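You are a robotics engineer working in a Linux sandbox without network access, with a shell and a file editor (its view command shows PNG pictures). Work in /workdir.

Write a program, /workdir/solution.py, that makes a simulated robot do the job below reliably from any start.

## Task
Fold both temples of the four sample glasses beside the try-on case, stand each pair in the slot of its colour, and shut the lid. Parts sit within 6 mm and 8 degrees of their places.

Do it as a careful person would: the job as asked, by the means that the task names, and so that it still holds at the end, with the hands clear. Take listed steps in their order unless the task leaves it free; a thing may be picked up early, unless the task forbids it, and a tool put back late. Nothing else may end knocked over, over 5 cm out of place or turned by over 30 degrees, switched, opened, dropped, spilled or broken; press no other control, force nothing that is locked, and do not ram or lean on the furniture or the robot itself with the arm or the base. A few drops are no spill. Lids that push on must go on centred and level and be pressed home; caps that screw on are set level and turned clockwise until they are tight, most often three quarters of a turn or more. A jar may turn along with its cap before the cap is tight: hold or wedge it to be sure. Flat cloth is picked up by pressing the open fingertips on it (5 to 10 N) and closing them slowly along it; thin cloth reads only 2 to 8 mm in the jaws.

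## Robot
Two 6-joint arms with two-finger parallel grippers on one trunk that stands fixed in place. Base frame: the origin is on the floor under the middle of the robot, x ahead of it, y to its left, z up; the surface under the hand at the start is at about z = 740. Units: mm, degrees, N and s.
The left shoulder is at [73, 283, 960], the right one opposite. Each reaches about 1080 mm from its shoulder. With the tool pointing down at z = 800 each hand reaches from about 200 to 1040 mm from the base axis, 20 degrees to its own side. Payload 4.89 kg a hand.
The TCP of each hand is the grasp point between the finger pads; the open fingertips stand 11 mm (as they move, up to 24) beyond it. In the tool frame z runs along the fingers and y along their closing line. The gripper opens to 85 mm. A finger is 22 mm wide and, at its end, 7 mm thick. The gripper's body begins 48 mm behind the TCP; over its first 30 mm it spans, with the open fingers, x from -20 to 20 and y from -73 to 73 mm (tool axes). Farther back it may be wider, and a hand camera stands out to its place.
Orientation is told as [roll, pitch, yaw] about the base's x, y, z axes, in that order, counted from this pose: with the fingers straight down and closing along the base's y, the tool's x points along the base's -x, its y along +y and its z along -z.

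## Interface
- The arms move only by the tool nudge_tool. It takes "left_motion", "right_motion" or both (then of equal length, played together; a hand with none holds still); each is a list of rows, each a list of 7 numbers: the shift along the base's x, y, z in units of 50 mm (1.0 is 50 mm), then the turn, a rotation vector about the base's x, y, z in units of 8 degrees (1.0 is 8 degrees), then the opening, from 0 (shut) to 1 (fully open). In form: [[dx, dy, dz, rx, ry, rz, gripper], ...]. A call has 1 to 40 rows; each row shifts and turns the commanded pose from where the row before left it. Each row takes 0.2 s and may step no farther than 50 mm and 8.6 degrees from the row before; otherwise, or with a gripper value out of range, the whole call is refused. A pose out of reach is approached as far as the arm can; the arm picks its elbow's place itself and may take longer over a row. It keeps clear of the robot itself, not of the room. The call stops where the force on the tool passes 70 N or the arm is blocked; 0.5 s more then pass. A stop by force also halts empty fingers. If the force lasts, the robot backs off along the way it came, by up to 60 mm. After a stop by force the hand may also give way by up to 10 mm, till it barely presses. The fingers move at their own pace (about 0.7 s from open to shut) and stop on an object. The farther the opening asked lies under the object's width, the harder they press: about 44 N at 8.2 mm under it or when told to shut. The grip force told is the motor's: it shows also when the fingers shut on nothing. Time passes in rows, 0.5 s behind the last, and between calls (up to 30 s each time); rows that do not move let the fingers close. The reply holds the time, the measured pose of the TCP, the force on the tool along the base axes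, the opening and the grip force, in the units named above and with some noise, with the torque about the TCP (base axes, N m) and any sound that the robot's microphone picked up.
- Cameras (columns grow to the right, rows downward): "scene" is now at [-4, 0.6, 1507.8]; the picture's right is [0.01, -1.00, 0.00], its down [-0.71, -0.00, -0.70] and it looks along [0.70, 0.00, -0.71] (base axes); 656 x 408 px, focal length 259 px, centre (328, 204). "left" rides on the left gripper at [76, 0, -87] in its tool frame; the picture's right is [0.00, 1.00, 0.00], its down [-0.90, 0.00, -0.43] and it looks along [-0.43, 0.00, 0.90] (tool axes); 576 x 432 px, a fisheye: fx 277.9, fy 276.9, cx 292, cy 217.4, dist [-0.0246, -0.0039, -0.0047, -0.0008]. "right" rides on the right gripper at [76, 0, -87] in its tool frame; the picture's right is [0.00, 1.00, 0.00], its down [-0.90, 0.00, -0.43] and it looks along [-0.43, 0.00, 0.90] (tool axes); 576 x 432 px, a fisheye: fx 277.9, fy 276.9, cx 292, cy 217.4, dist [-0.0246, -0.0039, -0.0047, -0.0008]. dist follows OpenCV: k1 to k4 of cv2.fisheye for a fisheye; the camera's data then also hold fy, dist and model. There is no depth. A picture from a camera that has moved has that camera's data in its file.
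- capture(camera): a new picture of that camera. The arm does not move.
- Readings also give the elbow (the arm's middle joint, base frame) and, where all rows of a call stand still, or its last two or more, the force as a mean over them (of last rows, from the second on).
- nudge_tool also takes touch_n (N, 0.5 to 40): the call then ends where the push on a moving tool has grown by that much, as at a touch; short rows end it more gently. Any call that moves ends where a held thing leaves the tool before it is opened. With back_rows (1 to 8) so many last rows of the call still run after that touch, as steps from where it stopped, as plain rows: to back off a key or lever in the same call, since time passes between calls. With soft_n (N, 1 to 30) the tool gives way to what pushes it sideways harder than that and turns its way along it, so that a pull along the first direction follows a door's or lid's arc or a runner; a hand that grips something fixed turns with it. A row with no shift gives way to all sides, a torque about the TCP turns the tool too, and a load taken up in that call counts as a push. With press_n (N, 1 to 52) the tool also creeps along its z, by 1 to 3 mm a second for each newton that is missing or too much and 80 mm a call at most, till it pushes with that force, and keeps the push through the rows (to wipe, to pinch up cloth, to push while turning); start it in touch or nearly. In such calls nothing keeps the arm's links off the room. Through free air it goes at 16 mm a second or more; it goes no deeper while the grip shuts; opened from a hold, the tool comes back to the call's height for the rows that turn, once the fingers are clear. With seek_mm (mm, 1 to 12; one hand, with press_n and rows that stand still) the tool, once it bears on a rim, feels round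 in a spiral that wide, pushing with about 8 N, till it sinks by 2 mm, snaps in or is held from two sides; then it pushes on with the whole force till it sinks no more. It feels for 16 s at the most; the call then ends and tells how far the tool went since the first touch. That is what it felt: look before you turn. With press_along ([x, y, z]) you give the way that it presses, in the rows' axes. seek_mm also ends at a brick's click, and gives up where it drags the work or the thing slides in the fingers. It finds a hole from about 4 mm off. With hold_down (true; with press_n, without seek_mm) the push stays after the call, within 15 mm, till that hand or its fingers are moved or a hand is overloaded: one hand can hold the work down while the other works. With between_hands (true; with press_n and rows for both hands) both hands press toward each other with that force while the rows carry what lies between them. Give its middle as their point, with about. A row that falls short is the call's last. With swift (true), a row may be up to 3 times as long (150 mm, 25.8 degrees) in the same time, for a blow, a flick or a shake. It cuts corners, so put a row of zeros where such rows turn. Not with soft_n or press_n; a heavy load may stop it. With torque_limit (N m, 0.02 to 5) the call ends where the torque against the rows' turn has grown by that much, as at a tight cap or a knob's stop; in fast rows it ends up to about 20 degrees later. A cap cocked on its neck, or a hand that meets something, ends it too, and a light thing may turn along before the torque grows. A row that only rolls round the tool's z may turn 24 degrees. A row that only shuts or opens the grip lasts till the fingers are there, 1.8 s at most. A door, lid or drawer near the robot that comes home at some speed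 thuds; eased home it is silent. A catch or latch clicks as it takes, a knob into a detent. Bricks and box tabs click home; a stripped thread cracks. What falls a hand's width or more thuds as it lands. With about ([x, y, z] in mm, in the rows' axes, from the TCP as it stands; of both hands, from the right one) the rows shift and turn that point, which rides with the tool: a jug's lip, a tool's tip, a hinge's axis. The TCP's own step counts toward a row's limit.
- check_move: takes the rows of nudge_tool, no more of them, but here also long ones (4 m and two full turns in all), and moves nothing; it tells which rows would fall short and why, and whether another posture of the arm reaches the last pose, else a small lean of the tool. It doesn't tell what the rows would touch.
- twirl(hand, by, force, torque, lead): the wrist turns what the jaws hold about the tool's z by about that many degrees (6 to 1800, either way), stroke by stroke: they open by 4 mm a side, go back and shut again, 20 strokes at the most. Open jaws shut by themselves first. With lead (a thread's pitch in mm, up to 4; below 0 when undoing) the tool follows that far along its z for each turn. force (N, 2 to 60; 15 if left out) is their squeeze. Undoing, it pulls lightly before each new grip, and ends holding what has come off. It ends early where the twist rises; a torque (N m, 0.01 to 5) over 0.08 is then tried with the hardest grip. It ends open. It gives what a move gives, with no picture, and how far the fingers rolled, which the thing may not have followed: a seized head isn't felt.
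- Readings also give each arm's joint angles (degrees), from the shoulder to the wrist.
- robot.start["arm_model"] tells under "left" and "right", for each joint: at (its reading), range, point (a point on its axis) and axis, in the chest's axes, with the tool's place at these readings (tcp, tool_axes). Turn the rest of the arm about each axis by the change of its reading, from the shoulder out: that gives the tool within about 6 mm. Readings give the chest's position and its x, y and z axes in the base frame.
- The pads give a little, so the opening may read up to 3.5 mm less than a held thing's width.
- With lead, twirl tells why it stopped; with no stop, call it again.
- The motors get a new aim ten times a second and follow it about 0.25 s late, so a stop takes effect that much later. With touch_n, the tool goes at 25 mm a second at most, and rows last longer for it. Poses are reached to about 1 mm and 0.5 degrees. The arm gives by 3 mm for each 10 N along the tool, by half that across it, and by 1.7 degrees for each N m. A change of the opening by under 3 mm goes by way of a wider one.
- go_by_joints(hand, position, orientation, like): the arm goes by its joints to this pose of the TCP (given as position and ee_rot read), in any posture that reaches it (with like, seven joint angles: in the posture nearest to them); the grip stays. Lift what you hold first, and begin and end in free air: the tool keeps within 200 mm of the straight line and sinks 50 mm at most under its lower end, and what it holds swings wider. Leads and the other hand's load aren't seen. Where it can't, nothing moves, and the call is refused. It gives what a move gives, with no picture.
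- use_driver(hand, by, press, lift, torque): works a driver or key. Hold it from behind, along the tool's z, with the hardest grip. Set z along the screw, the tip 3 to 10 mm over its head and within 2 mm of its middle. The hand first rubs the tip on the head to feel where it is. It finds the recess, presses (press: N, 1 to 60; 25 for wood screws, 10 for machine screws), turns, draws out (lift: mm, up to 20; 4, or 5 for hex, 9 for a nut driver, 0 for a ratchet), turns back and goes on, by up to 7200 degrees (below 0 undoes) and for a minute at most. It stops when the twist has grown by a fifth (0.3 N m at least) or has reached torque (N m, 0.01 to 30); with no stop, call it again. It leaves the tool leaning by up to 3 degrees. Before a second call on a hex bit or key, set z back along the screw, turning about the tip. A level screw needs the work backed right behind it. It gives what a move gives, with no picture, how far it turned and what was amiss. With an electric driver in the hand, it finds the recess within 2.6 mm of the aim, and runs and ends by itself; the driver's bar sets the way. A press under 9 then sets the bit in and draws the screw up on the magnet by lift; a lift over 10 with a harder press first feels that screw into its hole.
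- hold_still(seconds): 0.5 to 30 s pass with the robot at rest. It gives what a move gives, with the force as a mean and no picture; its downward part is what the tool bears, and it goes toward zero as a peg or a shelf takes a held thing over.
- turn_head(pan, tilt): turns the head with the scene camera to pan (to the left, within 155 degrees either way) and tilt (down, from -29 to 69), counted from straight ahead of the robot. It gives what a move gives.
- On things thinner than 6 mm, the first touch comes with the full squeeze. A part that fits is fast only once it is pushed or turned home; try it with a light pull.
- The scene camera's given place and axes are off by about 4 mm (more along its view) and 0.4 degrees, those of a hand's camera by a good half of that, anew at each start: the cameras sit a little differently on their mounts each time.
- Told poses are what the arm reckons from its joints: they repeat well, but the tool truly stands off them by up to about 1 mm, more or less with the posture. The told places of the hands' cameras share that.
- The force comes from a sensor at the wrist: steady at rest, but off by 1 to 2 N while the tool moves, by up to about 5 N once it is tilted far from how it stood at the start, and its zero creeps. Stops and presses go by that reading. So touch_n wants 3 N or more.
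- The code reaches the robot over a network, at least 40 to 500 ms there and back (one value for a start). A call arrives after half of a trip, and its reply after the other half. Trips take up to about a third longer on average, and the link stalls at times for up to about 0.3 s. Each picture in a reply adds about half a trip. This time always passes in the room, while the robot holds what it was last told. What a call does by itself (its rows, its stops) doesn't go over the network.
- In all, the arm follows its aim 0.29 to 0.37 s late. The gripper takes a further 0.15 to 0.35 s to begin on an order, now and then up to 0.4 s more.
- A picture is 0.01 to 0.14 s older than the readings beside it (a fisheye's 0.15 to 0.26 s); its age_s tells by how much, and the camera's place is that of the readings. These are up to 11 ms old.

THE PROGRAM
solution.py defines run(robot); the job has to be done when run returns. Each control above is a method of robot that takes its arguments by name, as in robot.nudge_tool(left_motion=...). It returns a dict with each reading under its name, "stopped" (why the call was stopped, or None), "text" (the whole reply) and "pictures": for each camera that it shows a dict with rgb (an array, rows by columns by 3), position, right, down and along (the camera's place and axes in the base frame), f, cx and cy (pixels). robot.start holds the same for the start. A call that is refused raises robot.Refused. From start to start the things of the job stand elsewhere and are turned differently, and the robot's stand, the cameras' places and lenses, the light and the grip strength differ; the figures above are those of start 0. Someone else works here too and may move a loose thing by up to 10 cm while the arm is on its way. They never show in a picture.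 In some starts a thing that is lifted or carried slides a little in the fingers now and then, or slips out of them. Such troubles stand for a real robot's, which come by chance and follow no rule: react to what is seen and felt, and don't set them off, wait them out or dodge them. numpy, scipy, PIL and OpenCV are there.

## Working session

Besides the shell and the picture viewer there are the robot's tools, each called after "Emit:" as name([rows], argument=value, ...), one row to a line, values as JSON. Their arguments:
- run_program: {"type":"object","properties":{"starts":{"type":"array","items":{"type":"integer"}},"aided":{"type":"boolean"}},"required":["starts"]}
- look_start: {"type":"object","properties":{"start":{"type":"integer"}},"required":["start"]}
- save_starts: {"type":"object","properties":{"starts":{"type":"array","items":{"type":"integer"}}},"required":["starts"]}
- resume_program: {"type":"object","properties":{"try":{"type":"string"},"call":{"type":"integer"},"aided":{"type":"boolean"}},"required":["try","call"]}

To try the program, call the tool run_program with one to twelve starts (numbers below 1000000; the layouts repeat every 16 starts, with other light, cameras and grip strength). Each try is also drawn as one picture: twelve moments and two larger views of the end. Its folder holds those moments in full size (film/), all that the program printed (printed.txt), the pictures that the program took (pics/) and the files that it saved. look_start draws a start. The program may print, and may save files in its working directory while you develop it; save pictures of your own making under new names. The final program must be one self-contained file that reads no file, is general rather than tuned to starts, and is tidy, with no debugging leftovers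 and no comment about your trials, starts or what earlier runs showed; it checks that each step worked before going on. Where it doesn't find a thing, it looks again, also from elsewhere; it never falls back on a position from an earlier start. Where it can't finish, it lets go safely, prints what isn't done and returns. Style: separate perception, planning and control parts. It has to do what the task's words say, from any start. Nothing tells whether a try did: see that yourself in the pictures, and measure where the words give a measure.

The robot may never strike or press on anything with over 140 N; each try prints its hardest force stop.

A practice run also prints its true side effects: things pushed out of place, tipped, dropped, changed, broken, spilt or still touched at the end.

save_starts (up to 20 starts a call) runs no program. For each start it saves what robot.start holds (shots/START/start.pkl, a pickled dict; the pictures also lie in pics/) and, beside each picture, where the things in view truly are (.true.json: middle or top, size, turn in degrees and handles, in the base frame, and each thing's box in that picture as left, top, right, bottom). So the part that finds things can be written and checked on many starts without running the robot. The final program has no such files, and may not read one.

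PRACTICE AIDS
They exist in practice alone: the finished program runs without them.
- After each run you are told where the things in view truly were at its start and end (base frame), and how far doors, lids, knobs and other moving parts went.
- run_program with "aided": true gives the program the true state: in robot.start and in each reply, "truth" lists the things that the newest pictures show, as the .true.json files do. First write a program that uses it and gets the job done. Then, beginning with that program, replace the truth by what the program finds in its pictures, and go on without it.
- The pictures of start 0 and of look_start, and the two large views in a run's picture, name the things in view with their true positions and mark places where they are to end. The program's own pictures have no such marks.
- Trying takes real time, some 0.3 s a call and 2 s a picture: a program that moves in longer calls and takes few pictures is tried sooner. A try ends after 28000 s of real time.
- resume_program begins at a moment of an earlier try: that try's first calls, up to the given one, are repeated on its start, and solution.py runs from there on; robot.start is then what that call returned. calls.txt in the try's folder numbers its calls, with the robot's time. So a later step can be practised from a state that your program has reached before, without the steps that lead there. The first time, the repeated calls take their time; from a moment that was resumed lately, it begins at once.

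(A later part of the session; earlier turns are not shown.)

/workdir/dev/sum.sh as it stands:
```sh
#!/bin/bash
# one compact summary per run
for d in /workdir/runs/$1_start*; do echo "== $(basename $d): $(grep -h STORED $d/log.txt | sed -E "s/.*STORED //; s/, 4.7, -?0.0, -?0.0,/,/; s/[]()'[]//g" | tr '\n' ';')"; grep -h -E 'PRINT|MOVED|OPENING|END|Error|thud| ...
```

```bash
cd /workdir && dev/sum.sh 014 250; grep -h incase runs/014_start*/log.txt | cut -c1-200; cat runs/014_start0/log.txt | cut -c1-210 | head -90
```

```text
== 014_start0: teal, -2.0, -21.0, 179.3;yellow, -2.9, 27.0, 179.7;red, -1.0, 73.5, 179.3;purple, -3.3, -74.7, 0.1;
[60s c18]    OPENING right 7.6 -> 0.0 32.6 [654.7, -141.7, 740.4] yaw 141.7 lean 0.1 folds [-0.4, 0.1] rows 4 right
[60s c18] PRINT Trouble: the teal pair isn't in the fingers.
[76s c25] MOVED teal [655.0, -142.0, 739.7] 142 -> [658.0, -144.0, 739.7] 136 lean 0
[580s c222] PRINT All four pairs are stored and the lid is shut.
[580s c222] END {'yellow', 'red', 'teal', 'purple'} True cpu 52
== 014_start1: yellow, -1.0, 27.5, 179.9;teal, 0.6, -22.1, 179.8;red, -1.2, 74.6, -179.8;purple, -1.4, -69.6, 179.9;
[454s c172]    OPENING right 7.5 -> 0.0 17.8 [591.8, 199.4, 763.7] yaw 1.2 lean 0.3 folds [-0.2, 2.9] rows 2 right
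[454s c172] PRINT Trouble: the purple pair isn't in the fingers.
[633s c242] PRINT All four pairs are stored and the lid is shut.
[633s c242] END {'red', 'teal', 'yellow', 'purple'} True cpu 73
== 014_start3: yellow, -1.4, 27.2, -179.5;teal, 0.1, -26.6, 0.3;red, 0.8, 73.7, 179.4;purple, -2.4, -75.4, -0.1;
[535s c209] PRINT All four pairs are stored and the lid is shut.
[535s c209] END {'purple', 'red', 'yellow', 'teal'} True cpu 49
== 014_start4: yellow, -0.3, 21.0, -0.3;teal, 0.1, -27.0, -0.7;purple, -1.6, -75.0, -0.3;red, 0.4, 69.0, -0.3;
[640s c244] PRINT All four pairs are stored and the lid is shut.
[640s c244] END {'purple', 'teal', 'yellow', 'red'} True cpu 96
[166s c64] incase teal 1 1 [0.3, -22.7, 6.5, -0.3, -0.4, 179.6] 0.95 True | true [0.8, -2.4, -1.8, 0.2, -0.2, 0.2] (89.0, 85.2) 0.1s
[279s c109] incase yellow 1 1 [-0.7, 27.1, 4.6, -0.4, -0.2, 179.5] 0.92 True | true [0.9, -0.5, 0.1, 0.1, -0.3, 0.7] (89.0, 85.2) 0.1s
[385s c153] incase red 1 1 [1.4, 75.3, 4.1, -0.6, -0.1, 179.5] 0.95 True | true [1.6, 1.2, 0.6, 0.0, -0.4, 0.2] (89.0, 85.2) 0.1s
[506s c198] incase purple 1 1 [0.5, -74.0, 5.2, 0.1, -0.5, -0.1] 0.94 True | true [-1.5, -0.1, -0.5, -0.1, 0.5, 0.9] (85.2, 89.0) 0.1s
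[541s c213] incase yellow 1 2 [-1.2, 28.4, 4.6, -0.4, -0.2, 179.8] 0.95 True | true [0.8, 0.2, 0.1, 0.1, -0.3, 0.4] (89.0, 85.2) 0.1s
[541s c213] incase red 1 2 [0.9, 74.3, 4.1, 0.6, 0.1, -179.7] 0.96 True | true [1.4, -0.4, 0.6, 0.0, -0.4, -0.6] (89.0, 85.2) 0.1s
[541s c213] incase teal 1 2 [0.1, -20.6, 6.5, -0.3, -0.4, 178.7] 0.93 True | true [0.9, -0.8, -1.8, 0.2, -0.2, 1.0] (89.0, 85.2) 0.1s
[541s c213] incase purple 1 2 [-1.2, -71.7, 5.2, 0.1, -0.5, -0.6] 0.97 True | true [-0.4, -1.9, -0.5, -0.1, 0.5, 1.1] (85.2, 89.0) 0.1s
[142s c48] incase yellow 1 1 [0.2, 27.3, 5.3, -0.1, 0.0, -179.7] 0.94 True | true [0.1, -0.4, -0.6, 0.0, 0.0, -0.1] (89.0, 85.1) 0.1s
[255s c92] incase teal 1 1 [0.1, -21.0, 5.3, 0.8, 0.2, -180.0] 0.94 True | true [-0.9, 0.2, -0.6, 0.1, -0.5, -0.1] (89.0, 85.2) 0.1s
[368s c137] incase red 1 1 [-0.3, 75.1, 5.5, 0.1, 0.4, -179.6] 0.94 True | true [0.4, -0.0, -0.8, 0.2, -0.0, -0.2] (89.0, 85.2) 0.1s
[564s c218] incase purple 1 1 [-0.3, -70.2, 4.4, 0.4, -0.0, -179.8] 0.94 True | true [0.0, -1.6, 0.3, -0.0, -0.3, -0.2] (85.2, 89.0) 0.1s
[596s c233] incase red 1 2 [0.9, 73.4, 5.5, 0.1, 0.4, -179.2] 0.97 True | true [0.8, -0.9, -0.8, 0.2, -0.0, -0.4] (89.0, 85.2) 0.1s
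[596s c233] incase teal 1 2 [2.3, -22.5, 5.3, -0.8, -0.2, 179.9] 0.97 True | true [0.1, -0.1, -0.6, 0.1, -0.5, 0.1] (89.0, 85.2) 0.1s
[596s c233] incase yellow 1 2 [0.8, 27.7, 5.3, -0.1, 0.0, -179.8] 0.94 True | true [0.3, 0.5, -0.6, 0.0, 0.0, -0.0] (89.0, 85.1) 0.1s
[596s c233] incase purple 1 2 [1.0, -70.4, 4.5, 0.4, -0.0, -179.8] 0.97 True | true [0.5, -0.5, 0.2, -0.0, -0.3, -0.0] (85.2, 89.0) 0.1s
[130s c48] incase yellow 1 1 [0.2, 28.3, 5.1, 0.2, 0.4, -179.8] 0.89 True | true [0.4, 0.8, -0.4, 0.3, -0.1, 0.3] (89.0, 85.2) 0.1s
[234s c93] incase teal 1 1 [-0.7, -26.2, 2.7, 0.1, -0.2, -0.0] 0.95 True | true [0.6, -0.1, 1.9, -0.1, 0.2, 0.2] (85.2, 89.0) 0.1s
[349s c138] incase red 1 1 [0.9, 72.9, 3.2, -0.6, -0.0, 179.8] 0.94 True | true [-0.1, -0.7, 1.5, 0.0, -0.4, -0.7] (89.0, 85.2) 0.1s
[465s c185] incase purple 1 1 [-0.1, -73.6, 5.8, -0.2, -0.1, 0.4] 0.94 True | true [-1.1, -0.7, -1.1, 0.2, 0.1, -0.3] (85.2, 89.0) 0.1s
[498s c200] incase purple 1 2 [-1.1, -72.6, 5.8, -0.2, -0.1, -0.7] 0.97 True | true [0.1, -3.1, -1.1, 0.2, 0.1, 0.6] (85.2, 89.0) 0.1s
[498s c200] incase red 1 2 [2.7, 72.9, 3.2, -0.5, -0.0, 179.7] 0.96 True | true [0.4, -0.4, 1.5, 0.0, -0.3, -0.4] (89.0, 85.2) 0.1s
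[498s c200] incase yellow 1 2 [0.6, 28.7, 5.2, 0.2, 0.4, -179.6] 0.88 True | true [0.6, 2.0, -0.4, 0.3, -0.1, 0.0] (89.0, 85.2) 0.1s
[498s c200] incase teal 1 2 [0.8, -25.4, 2.8, 0.1, -0.2, 0.2] 0.97 True | true [0.6, -1.5, 1.9, -0.1, 0.2, 0.1] (85.2, 89.0) 0.1s
[128s c48] incase yellow 1 1 [0.6, 21.3, 5.6, 0.2, -0.2, -0.8] 0.91 True | true [-0.7, 0.5, -0.9, -0.2, 0.2, 0.9] (85.2, 89.0) 0.1s
[243s c92] incase teal 1 1 [-0.1, -27.1, 4.7, -0.2, -0.4, 0.5] 0.95 True | true [0.6, 0.2, -0.0, 0.2, 0.4, -0.3] (85.2, 89.0) 0.1s
[413s c157] incase purple 1 1 [-0.6, -72.6, 5.4, 0.1, 0.2, -0.0] 0.94 True | true [0.1, -1.4, -0.7, -0.1, -0.2, 0.3] (89.0, 85.2) 0.1s
[574s c220] incase red 1 1 [0.7, 67.8, 4.2, -0.3, -0.1, 0.5] 0.95 True | true [-0.2, 1.0, 0.5, 0.3, 0.1, -0.0] (85.2, 89.0) 0.1s
[605s c235] incase purple 1 2 [-0.4, -72.0, 5.4, 0.1, 0.2, 0.3] 0.97 True | true [-0.2, -2.2, -0.7, -0.1, -0.2, 0.1] (89.0, 85.2) 0.1s
[605s c235] incase teal 1 2 [0.1, -26.0, 4.7, -0.2, -0.4, -0.2] 0.97 True | true [0.4, -0.2, -0.0, 0.2, 0.4, 0.2] (85.2, 89.0) 0.1s
[605s c235] incase yellow 1 2 [0.5, 21.6, 5.6, 0.2, -0.2, 0.6] 0.96 True | true [-0.9, 0.2, -0.9, -0.2, 0.2, -0.2] (85.2, 89.0) 0.1s
[605s c235] incase red 1 2 [-0.2, 69.6, 4.2, -0.3, -0.1, -0.0] 0.97 True | true [-0.1, 0.2, 0.5, 0.3, 0.1, 0.4] (85.2, 89.0) 0.1s
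[12s c9] table [550.0, 1105.0, -345.0, 450.0] {'left': ([-0.8, -0.4, 0.1], [1.08, 1.0, 0.92]), 'right': ([0.2, 0.7, 4.1], [1.01, 1.0, 0.94])}
[12s c9] case [789.9, 62.2] 10.6 | true d [1.4, 1.5] dyaw 0.4
[12s c9] locate yellow [685.5, 276.2, 740.0] yaw 19.6 lean 0.0 folds [0.3, -0.4] 0.92 | true [1.1, 1.6, -0.3, -0.0, 0.0, -0.3] (0.0, 0.0) 6.7s
[12s c9] locate red [876.0, -121.1, 740.0] yaw 166.0 lean 0.0 folds [-0.6, 0.2] 0.97 | true [0.3, -1.1, -0.3, -0.0, -0.0, 0.2] (0.0, 0.0) 6.7s
[12s c9] locate teal [654.2, -143.9, 740.0] yaw 141.5 lean 0.0 folds [-0.4, 0.1] 0.94 | true [0.6, -2.0, -0.3, -0.0, 0.0, 0.1] (0.0, 0.0) 6.0s
[12s c9] locate purple [887.5, 235.5, 740.0] yaw 7.1 lean 0.0 folds [0.3, -0.1] 0.88 | true [0.7, 1.4, -0.3, -0.0, 0.0, -0.3] (0.0, 0.0) 6.8s
[12s c9] plan_storing teal right grip [-41.4, -1.3, 49.3] st [720.0, -150.0, 764.0] yaw 90 push 230 cost 319 0.3s
[52s c14] measure teal [655.3, -141.8, 740.0] yaw 141.5 lean 0.0 folds [-0.4, 0.1] 0.92 | true [0.1, 0.3, -0.3, -0.0, 0.0, 0.1] (0.0, 0.0) 0.2s
[60s c18]    OPENING right 7.6 -> 0.0 32.6 [654.7, -141.7, 740.4] yaw 141.7 lean 0.1 folds [-0.4, 0.1] rows 4 right
[60s c18] PRINT Trouble: the teal pair isn't in the fingers.
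[60s c18] release [655.6, -141.8, 763.5] yaw 141.7 lean 0.2 folds [-0.4, 0.1]
[76s c25] MOVED teal [655.0, -142.0, 739.7] 142 -> [658.0, -144.0, 739.7] 136 lean 0
[76s c26] case [790.0, 62.5] 10.6 | true d [1.3, 1.3] dyaw 0.4
[76s c26] locate teal [657.9, -145.5, 740.0] yaw 136.0 lean 0.0 folds [-0.3, 2.0] 0.94 | true [1.0, -1.2, -0.3, -0.0, 0.0, 0.2] (0.1, 1.9) 0.1s
[76s c26] plan_storing teal left grip [41.4, -1.3, 49.3] st [695.0, -75.0, 764.0] yaw 165 push 310 cost 354 0.5s
[89s c31] measure teal [657.6, -144.4, 740.0] yaw 135.9 lean 0.0 folds [-0.0, 2.0] 0.94 | true [-0.0, -0.6, -0.3, 0.0, 0.0, 0.3] (0.1, 1.9) 0.2s
[98s c35] picked, opening 7.6
[104s c39] held [694.8, -75.1, 762.2] yaw 164.6 lean 0.5 folds [0.1, 1.3] | true [0.7, 1.2, 0.5, 0.0, -0.1, -0.2] (-0.0, 1.9)
[118s c42]    . right [687.8, -108.1, 776.1] F [-0.5, -1.3, -0.3] o 0.0 TOUCH row 13  
[123s c46] held [695.1, -74.6, 762.8] yaw 164.4 lean 0.4 folds [89.1, 1.6] | true [0.2, 0.3, -0.1, 0.0, -0.6, -0.0] (89.0, 1.9)
[138s c49]    . right [690.4, -111.9, 777.6] F [-0.9, -1.8, -0.1] o 0.0 TOUCH row 13  
[142s c53] held [695.7, -73.7, 763.4] yaw 164.8 lean 1.4 folds [89.1, 84.8] | true [0.6, 0.3, -0.6, 0.8, -0.2, -0.4] (89.0, 85.2)
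[155s c57] case [789.7, 63.0] 10.5 | true d [1.4, 0.7] dyaw 0.5
[155s c58] held [794.7, 45.0, 788.9] yaw -169.5 lean 1.3 folds [90.0, 84.1] | true [1.7, -0.2, 0.8, 0.2, -1.4, 0.3] (89.0, 85.2)
[162s c61]    . left [753.0, 37.4, 797.0] F [0.5, -0.2, 0.3] o 7.6 TOUCH row 10  
[162s c61] release [794.2, 43.4, 746.5] yaw -169.5 lean 0.3 folds [89.1, 84.8]
[166s c64] incase teal 1 1 [0.3, -22.7, 6.5, -0.3, -0.4, 179.6] 0.95 True | true [0.8, -2.4, -1.8, 0.2, -0.2, 0.2] (89.0, 85.2) 0.1s
[166s c64] STORED [('teal', [-2.0, -21.0, 4.7, 0.0, 0.0, 179.3])]
[178s c70] case [789.8, 62.4] 10.6 | true d [1.5, 1.3] dyaw 0.4
[178s c70] plan_storing yellow left grip [41.4, -1.3, 49.3] st [720.0, 250.0, 764.0] yaw 90 push 310 cost 288 1.0s
[193s c75] measure yellow [686.8, 277.1, 740.0] yaw 19.3 lean 0.0 folds [-0.3, -0.3] 0.94 | true [-0.4, 1.1, -0.3, 0.0, -0.0, -0.1] (0.0, 0.0) 0.3s
[202s c79] picked, opening 7.6
[211s c83] held [721.1, 250.0, 764.7] yaw 89.3 lean 0.5 folds [0.4, -0.7] | true [-0.0, 1.1, -1.0, 0.0, 0.5, -0.6] (0.0, 0.0)
[226s c86]    . right [688.2, 248.7, 778.9] F [-0.9, -0.8, -0.6] o 0.0 TOUCH row 15  
[231s c90] held [722.8, 249.4, 765.2] yaw 89.2 lean 1.1 folds [88.7, -0.6] | true [0.6, 1.6, -1.4, 0.5, 0.4, -0.1] (89.0, 0.0)
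[251s c98] held [719.9, 249.7, 763.9] yaw 90.0 lean 0.8 folds [89.0, 84.3] | true [1.3, 0.9, -1.1, 0.7, -0.4, -0.4] (89.0, 85.2)
[268s c102] case [789.6, 63.1] 10.6 | true d [1.5, 0.6] dyaw 0.4
[268s c103] held [783.8, 92.2, 788.1] yaw -169.5 lean 0.9 folds [90.0, 83.9] | true [1.0, 0.2, 0.6, 0.8, -1.5, -0.2] (89.0, 85.2)
[275s c106]    . left [742.2, 83.2, 795.3] F [0.8, -0.8, -0.8] o 7.6 TOUCH row 11  
[275s c106] release [784.1, 89.3, 744.6] yaw -169.3 lean 0.3 folds [89.0, 84.3]
[279s c109] incase yellow 1 1 [-0.7, 27.1, 4.6, -0.4, -0.2, 179.5] 0.92 True | true [0.9, -0.5, 0.1, 0.1, -0.3, 0.7] (89.0, 85.2) 0.1s
[279s c109] STORED [('yellow', [-2.9, 27.0, 4.7, 0.0, 0.0, 179.7])]
[291s c115] case [790.1, 62.4] 10.6 | true d [1.2, 1.4] dyaw 0.4
[291s c115] plan_storing red left grip [41.4, -1.3, 49.3] st [695.0, -75.0, 764.0] yaw 165 push 310 cost 423 1.3s
[304s c120] measure red [875.0, -119.9, 740.0] yaw 166.0 lean 0.0 folds [-0.1, 0.0] 0.95 | true [-1.0, -0.1, -0.3, 0.0, 0.0, 0.2] (0.0, 0.0) 0.3s
[313s c124] picked, opening 7.6
[320s c128] held [696.0, -74.6, 763.5] yaw 165.0 lean 0.3 folds [0.4, -0.8] | true [0.9, 0.7, 0.2, 0.3, 0.2, -0.2] (0.1, 0.0)
[335s c131]    . right [689.7, -107.7, 777.6] F [-0.5, -1.5, -0.1] o 0.0 TOUCH row 14  
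[339s c135] held [696.4, -74.2, 763.9] yaw 164.8 lean 1.0 folds [89.0, -0.3] | true [0.5, -0.2, -0.2, 0.4, -0.2, -0.0] (89.0, 0.0)
[354s c138]    . right [691.6, -111.3, 776.7] F [-0.2, -1.6, -0.3] o 0.0 TOUCH row 13  
[359s c142] held [697.3, -72.8, 763.4] yaw 165.3 lean 2.0 folds [89.2, 84.4] | true [0.3, -0.1, 0.3, 0.9, -0.6, -0.3] (89.0, 85.2)
[374s c146] case [789.9, 63.2] 10.6 | true d [1.3, 0.6] dyaw 0.4
[374s c147] held [776.4, 139.6, 788.8] yaw -169.2 lean 0.5 folds [90.1, 83.8] | true [0.7, 0.6, 0.9, 0.3, -1.2, -0.1] (89.0, 85.2)
[381s c150]    . left [734.7, 130.7, 795.1] F [0.7, -0.4, 0.1] o 7.6 TOUCH row 11  
[381s c150] release [776.8, 136.9, 744.1] yaw -169.6 lean 0.4 folds [89.2, 84.4]
[385s c153] incase red 1 1 [1.4, 75.3, 4.1, -0.6, -0.1, 179.5] 0.95 True | true [1.6, 1.2, 0.6, 0.0, -0.4, 0.2] (89.0, 85.2) 0.1s
[385s c153] STORED [('red', [-1.0, 73.5, 4.7, 0.0, 0.0, 179.3])]
[396s c159] case [790.1, 62.4] 10.6 | true d [1.2, 1.4] dyaw 0.4
[396s c159] plan_storing purple left grip [-41.4, -1.3, 49.3] st [670.0, -100.0, 764.0] yaw -165 push 215 cost 664 3.7s
[411s c164] measure purple [887.3, 236.1, 740.0] yaw 6.6 lean 0.0 folds [-0.2, 0.6] 0.95 | true [0.8, 0.8, -0.3, 0.0, -0.0, 0.2] (0.0, 0.0) 0.3s
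[420s c168] picked, opening 7.6
[438s c173] held [671.3, -99.9, 763.5] yaw -164.7 lean 0.8 folds [-0.1, 0.4] | true [1.0, -1.4, -0.8, -0.1, -0.5, 0.7] (0.0, 0.0)
[454s c176]    . right [677.1, -129.7, 778.0] F [0.0, -2.6, 0.6] o 0.0 TOUCH row 14  
[458s c180] held [671.3, -99.0, 763.5] yaw -164.5 lean 0.9 folds [0.1, 89.4] | true [1.1, -0.7, -0.8, -0.3, -0.1, 0.5] (0.0, 89.0)
[478s c187] held [671.0, -98.5, 763.6] yaw -164.6 lean 1.7 folds [85.2, 89.3] | true [0.7, -1.1, -0.9, 0.6, -0.1, 0.2] (85.2, 89.0)
[495s c191] case [789.6, 63.1] 10.4 | true d [1.5, 0.7] dyaw 0.6
[495s c192] held [805.3, -16.3, 789.9] yaw 10.2 lean 0.9 folds [84.2, 88.9] | true [-1.2, 1.6, -0.2, 0.6, 1.3, 0.5] (85.2, 89.0)
[502s c195]    . left [761.9, -20.3, 794.6] F [0.8, -0.6, 1.4] o 7.6 TOUCH row 11  
[502s c195] release [803.3, -10.8, 745.2] yaw 10.1 lean 0.5 folds [85.2, 89.3]
[506s c198] incase purple 1 1 [0.5, -74.0, 5.2, 0.1, -0.5, -0.1] 0.94 True | true [-1.5, -0.1, -0.5, -0.1, 0.5, 0.9] (85.2, 89.0) 0.1s
[506s c198] STORED [('purple', [-3.3, -74.7, 4.7, 0.0, 0.0, 0.1])]
[518s c204] case [790.1, 62.6] 10.6 | true d [1.1, 1.2] dyaw 0.4
[541s c213] incase yellow 1 2 [-1.2, 28.4, 4.6, -0.4, -0.2, 179.8] 0.95 True | true [0.8, 0.2, 0.1, 0.1, -0.3, 0.4] (89.0, 85.2) 0.1s
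[541s c213] incase red 1 2 [0.9, 74.3, 4.1, 0.6, 0.1, -179.7] 0.96 True | true [1.4, -0.4, 0.6, 0.0, -0.4, -0.6] (89.0, 85.2) 0.1s
[541s c213] incase teal 1 2 [0.1, -20.6, 6.5, -0.3, -0.4, 178.7] 0.93 True | true [0.9, -0.8, -1.8, 0.2, -0.2, 1.0] (89.0, 85.2) 0.1s
[541s c213] incase purple 1 2 [-1.2, -71.7, 5.2, 0.1, -0.5, -0.6] 0.97 True | true [-0.4, -1.9, -0.5, -0.1, 0.5, 1.1] (85.2, 89.0) 0.1s
[562s c216]    . left [777.2, 106.6, 927.1] F [0.8, -0.6, 0.2] o 0.0  : click
[573s c220]    . left [740.9, 52.9, 816.3] F [0.6, 0.2, 0.9] o 0.0 TOUCH row 21  
[580s c222] PRINT All four pairs are stored and the lid is shut.
[580s c222] END {'yellow', 'red', 'teal', 'purple'} True cpu 52
```

```bash
cd /workdir && sed -n '/plan_shifting/,$p' runs/014_start1/log.txt | cut -c1-210 | sed -n '1,40p'; grep -n "" runs/014_start1/calls.txt | sed -n '160,176p' | cut -c1-200
```

```text
[378s c143] plan_shifting purple left grip [71.6, 36.5, 26.0] st [590.0, 200.0, 764.0] yaw 0 push None cost 0 4.2s
[398s c148] measure purple [860.0, 206.0, 740.0] yaw -0.7 lean 0.0 folds [-0.7, -0.3] 0.92 | true [2.0, 0.0, -0.3, -0.0, -0.0, 0.3] (0.0, 0.0) 0.3s
[406s c152] picked, opening 3.1
[414s c154]    . left [661.5, 236.8, 766.3] F [0.0, -0.1, 1.2] o 3.1 TOUCH row 4 ( 
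[414s c154] release [589.9, 200.2, 740.2] yaw 0.1 lean 0.1 folds [-0.7, -0.3]
[429s c162] case [678.5, 57.5] 16.7 | true d [1.6, -0.0] dyaw 0.3
[429s c162] plan_storing purple right grip [-41.4, -1.3, 49.3] st [590.0, 200.0, 764.0] yaw 0 push 230 cost 411 4.0s
[444s c167] measure purple [592.3, 199.4, 740.0] yaw 1.2 lean 0.0 folds [-0.2, 2.9] 0.95 | true [-0.3, -0.4, -0.3, 0.0, -0.0, 0.1] (0.2, 2.7) 0.3s
[453s c171] picked, opening 7.5
[454s c172]    OPENING right 7.5 -> 0.0 17.8 [591.8, 199.4, 763.7] yaw 1.2 lean 0.3 folds [-0.2, 2.9] rows 2 right
[454s c172] PRINT Trouble: the purple pair isn't in the fingers.
[454s c172] release [590.5, 199.9, 764.0] yaw -0.1 lean 0.3 folds [-0.2, 2.9]
[468s c180] case [678.0, 57.4] 16.7 | true d [2.0, -0.0] dyaw 0.3
[468s c180] locate purple [583.0, 201.2, 740.0] yaw -7.3 lean 0.0 folds [0.8, 3.8] 0.93 | true [2.0, 0.1, -0.3, 0.0, -0.0, -0.0] (0.8, 3.9) 0.1s
[468s c180] plan_storing purple right grip [41.4, -1.3, 49.3] st [590.0, 200.0, 764.0] yaw -15 push 310 cost 526 3.2s
[485s c185] measure purple [583.2, 202.0, 740.0] yaw -7.3 lean 0.0 folds [0.3, 3.5] 0.95 | true [2.0, -0.8, -0.3, 0.0, -0.0, -0.0] (0.8, 3.9) 0.3s
[494s c189] picked, opening 8.2
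[498s c193] held [591.5, 199.8, 766.5] yaw -15.1 lean 0.5 folds [0.8, 3.8] | true [0.3, 0.1, -0.8, -0.5, -0.0, -0.5] (0.8, 3.9)
[518s c200] held [591.9, 199.1, 765.1] yaw -15.4 lean 0.4 folds [0.4, 89.0] | true [0.2, -0.3, 0.6, -0.7, 0.2, -0.6] (0.8, 89.0)
[532s c203]    . left [598.6, 236.3, 778.8] F [-0.2, 1.3, 0.0] o 0.0 TOUCH row 17  
[537s c207] held [591.3, 198.8, 765.5] yaw -15.4 lean 1.2 folds [85.2, 89.6] | true [1.1, -1.1, 0.1, -0.9, 0.4, -0.2] (85.2, 89.0)
[553s c211] case [679.3, 56.7] 16.9 | true d [1.0, 1.0] dyaw 0.1
[553s c212] held [696.4, -6.1, 788.8] yaw -163.1 lean 1.0 folds [84.6, 89.1] | true [0.2, -0.6, 0.9, -0.3, -0.3, 0.0] (85.1, 89.0)
[560s c215]    . right [661.1, -18.7, 793.8] F [1.1, 0.2, 0.5] o 8.2 TOUCH row 11  
[560s c215] release [699.8, -8.8, 744.5] yaw -163.0 lean 0.3 folds [85.2, 89.6]
[564s c218] incase purple 1 1 [-0.3, -70.2, 4.4, 0.4, -0.0, -179.8] 0.94 True | true [0.0, -1.6, 0.3, -0.0, -0.3, -0.2] (85.2, 89.0) 0.1s
[564s c218] STORED [('purple', [-1.4, -69.6, 4.7, 0.0, 0.0, 179.9])]
[575s c224] case [678.4, 57.8] 16.8 | true d [1.6, -0.3] dyaw 0.2
[596s c233] incase red 1 2 [0.9, 73.4, 5.5, 0.1, 0.4, -179.2] 0.97 True | true [0.8, -0.9, -0.8, 0.2, -0.0, -0.4] (89.0, 85.2) 0.1s
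[596s c233] incase teal 1 2 [2.3, -22.5, 5.3, -0.8, -0.2, 179.9] 0.97 True | true [0.1, -0.1, -0.6, 0.1, -0.5, 0.1] (89.0, 85.2) 0.1s
[596s c233] incase yellow 1 2 [0.8, 27.7, 5.3, -0.1, 0.0, -179.8] 0.94 True | true [0.3, 0.5, -0.6, 0.0, 0.0, -0.0] (89.0, 85.1) 0.1s
[596s c233] incase purple 1 2 [1.0, -70.4, 4.5, 0.4, -0.0, -179.8] 0.97 True | true [0.5, -0.5, 0.2, -0.0, -0.3, -0.0] (85.2, 89.0) 0.1s
[616s c236]    . left [664.7, 101.0, 923.9] F [0.1, 0.0, 0.3] o 0.0  : click
[626s c240]    . left [630.7, 43.5, 816.7] F [0.3, -0.4, 1.2] o 0.0 TOUCH row 20  
[633s c242] PRINT All four pairs are stored and the lid is shut.
[633s c242] END {'red', 'teal', 'yellow', 'purple'} True cpu 73
160:160 428.9 s nudge_tool
161:161 429.1 s capture
162:162 429.4 s capture
163:163 436.4 s nudge_tool
164:164 439.0 s nudge_tool
165:165 441.1 s nudge_tool
166:166 444.3 s nudge_tool
167:167 444.5 s capture
168:168 446.8 s nudge_tool
169:169 449.3 s nudge_tool
170:170 451.1 s nudge_tool
171:171 452.8 s nudge_tool
172:172 454.1 s nudge_tool
173:173 455.8 s nudge_tool
174:174 458.1 s nudge_tool
175:175 460.6 s nudge_tool
176:176 462.7 s nudge_tool
```

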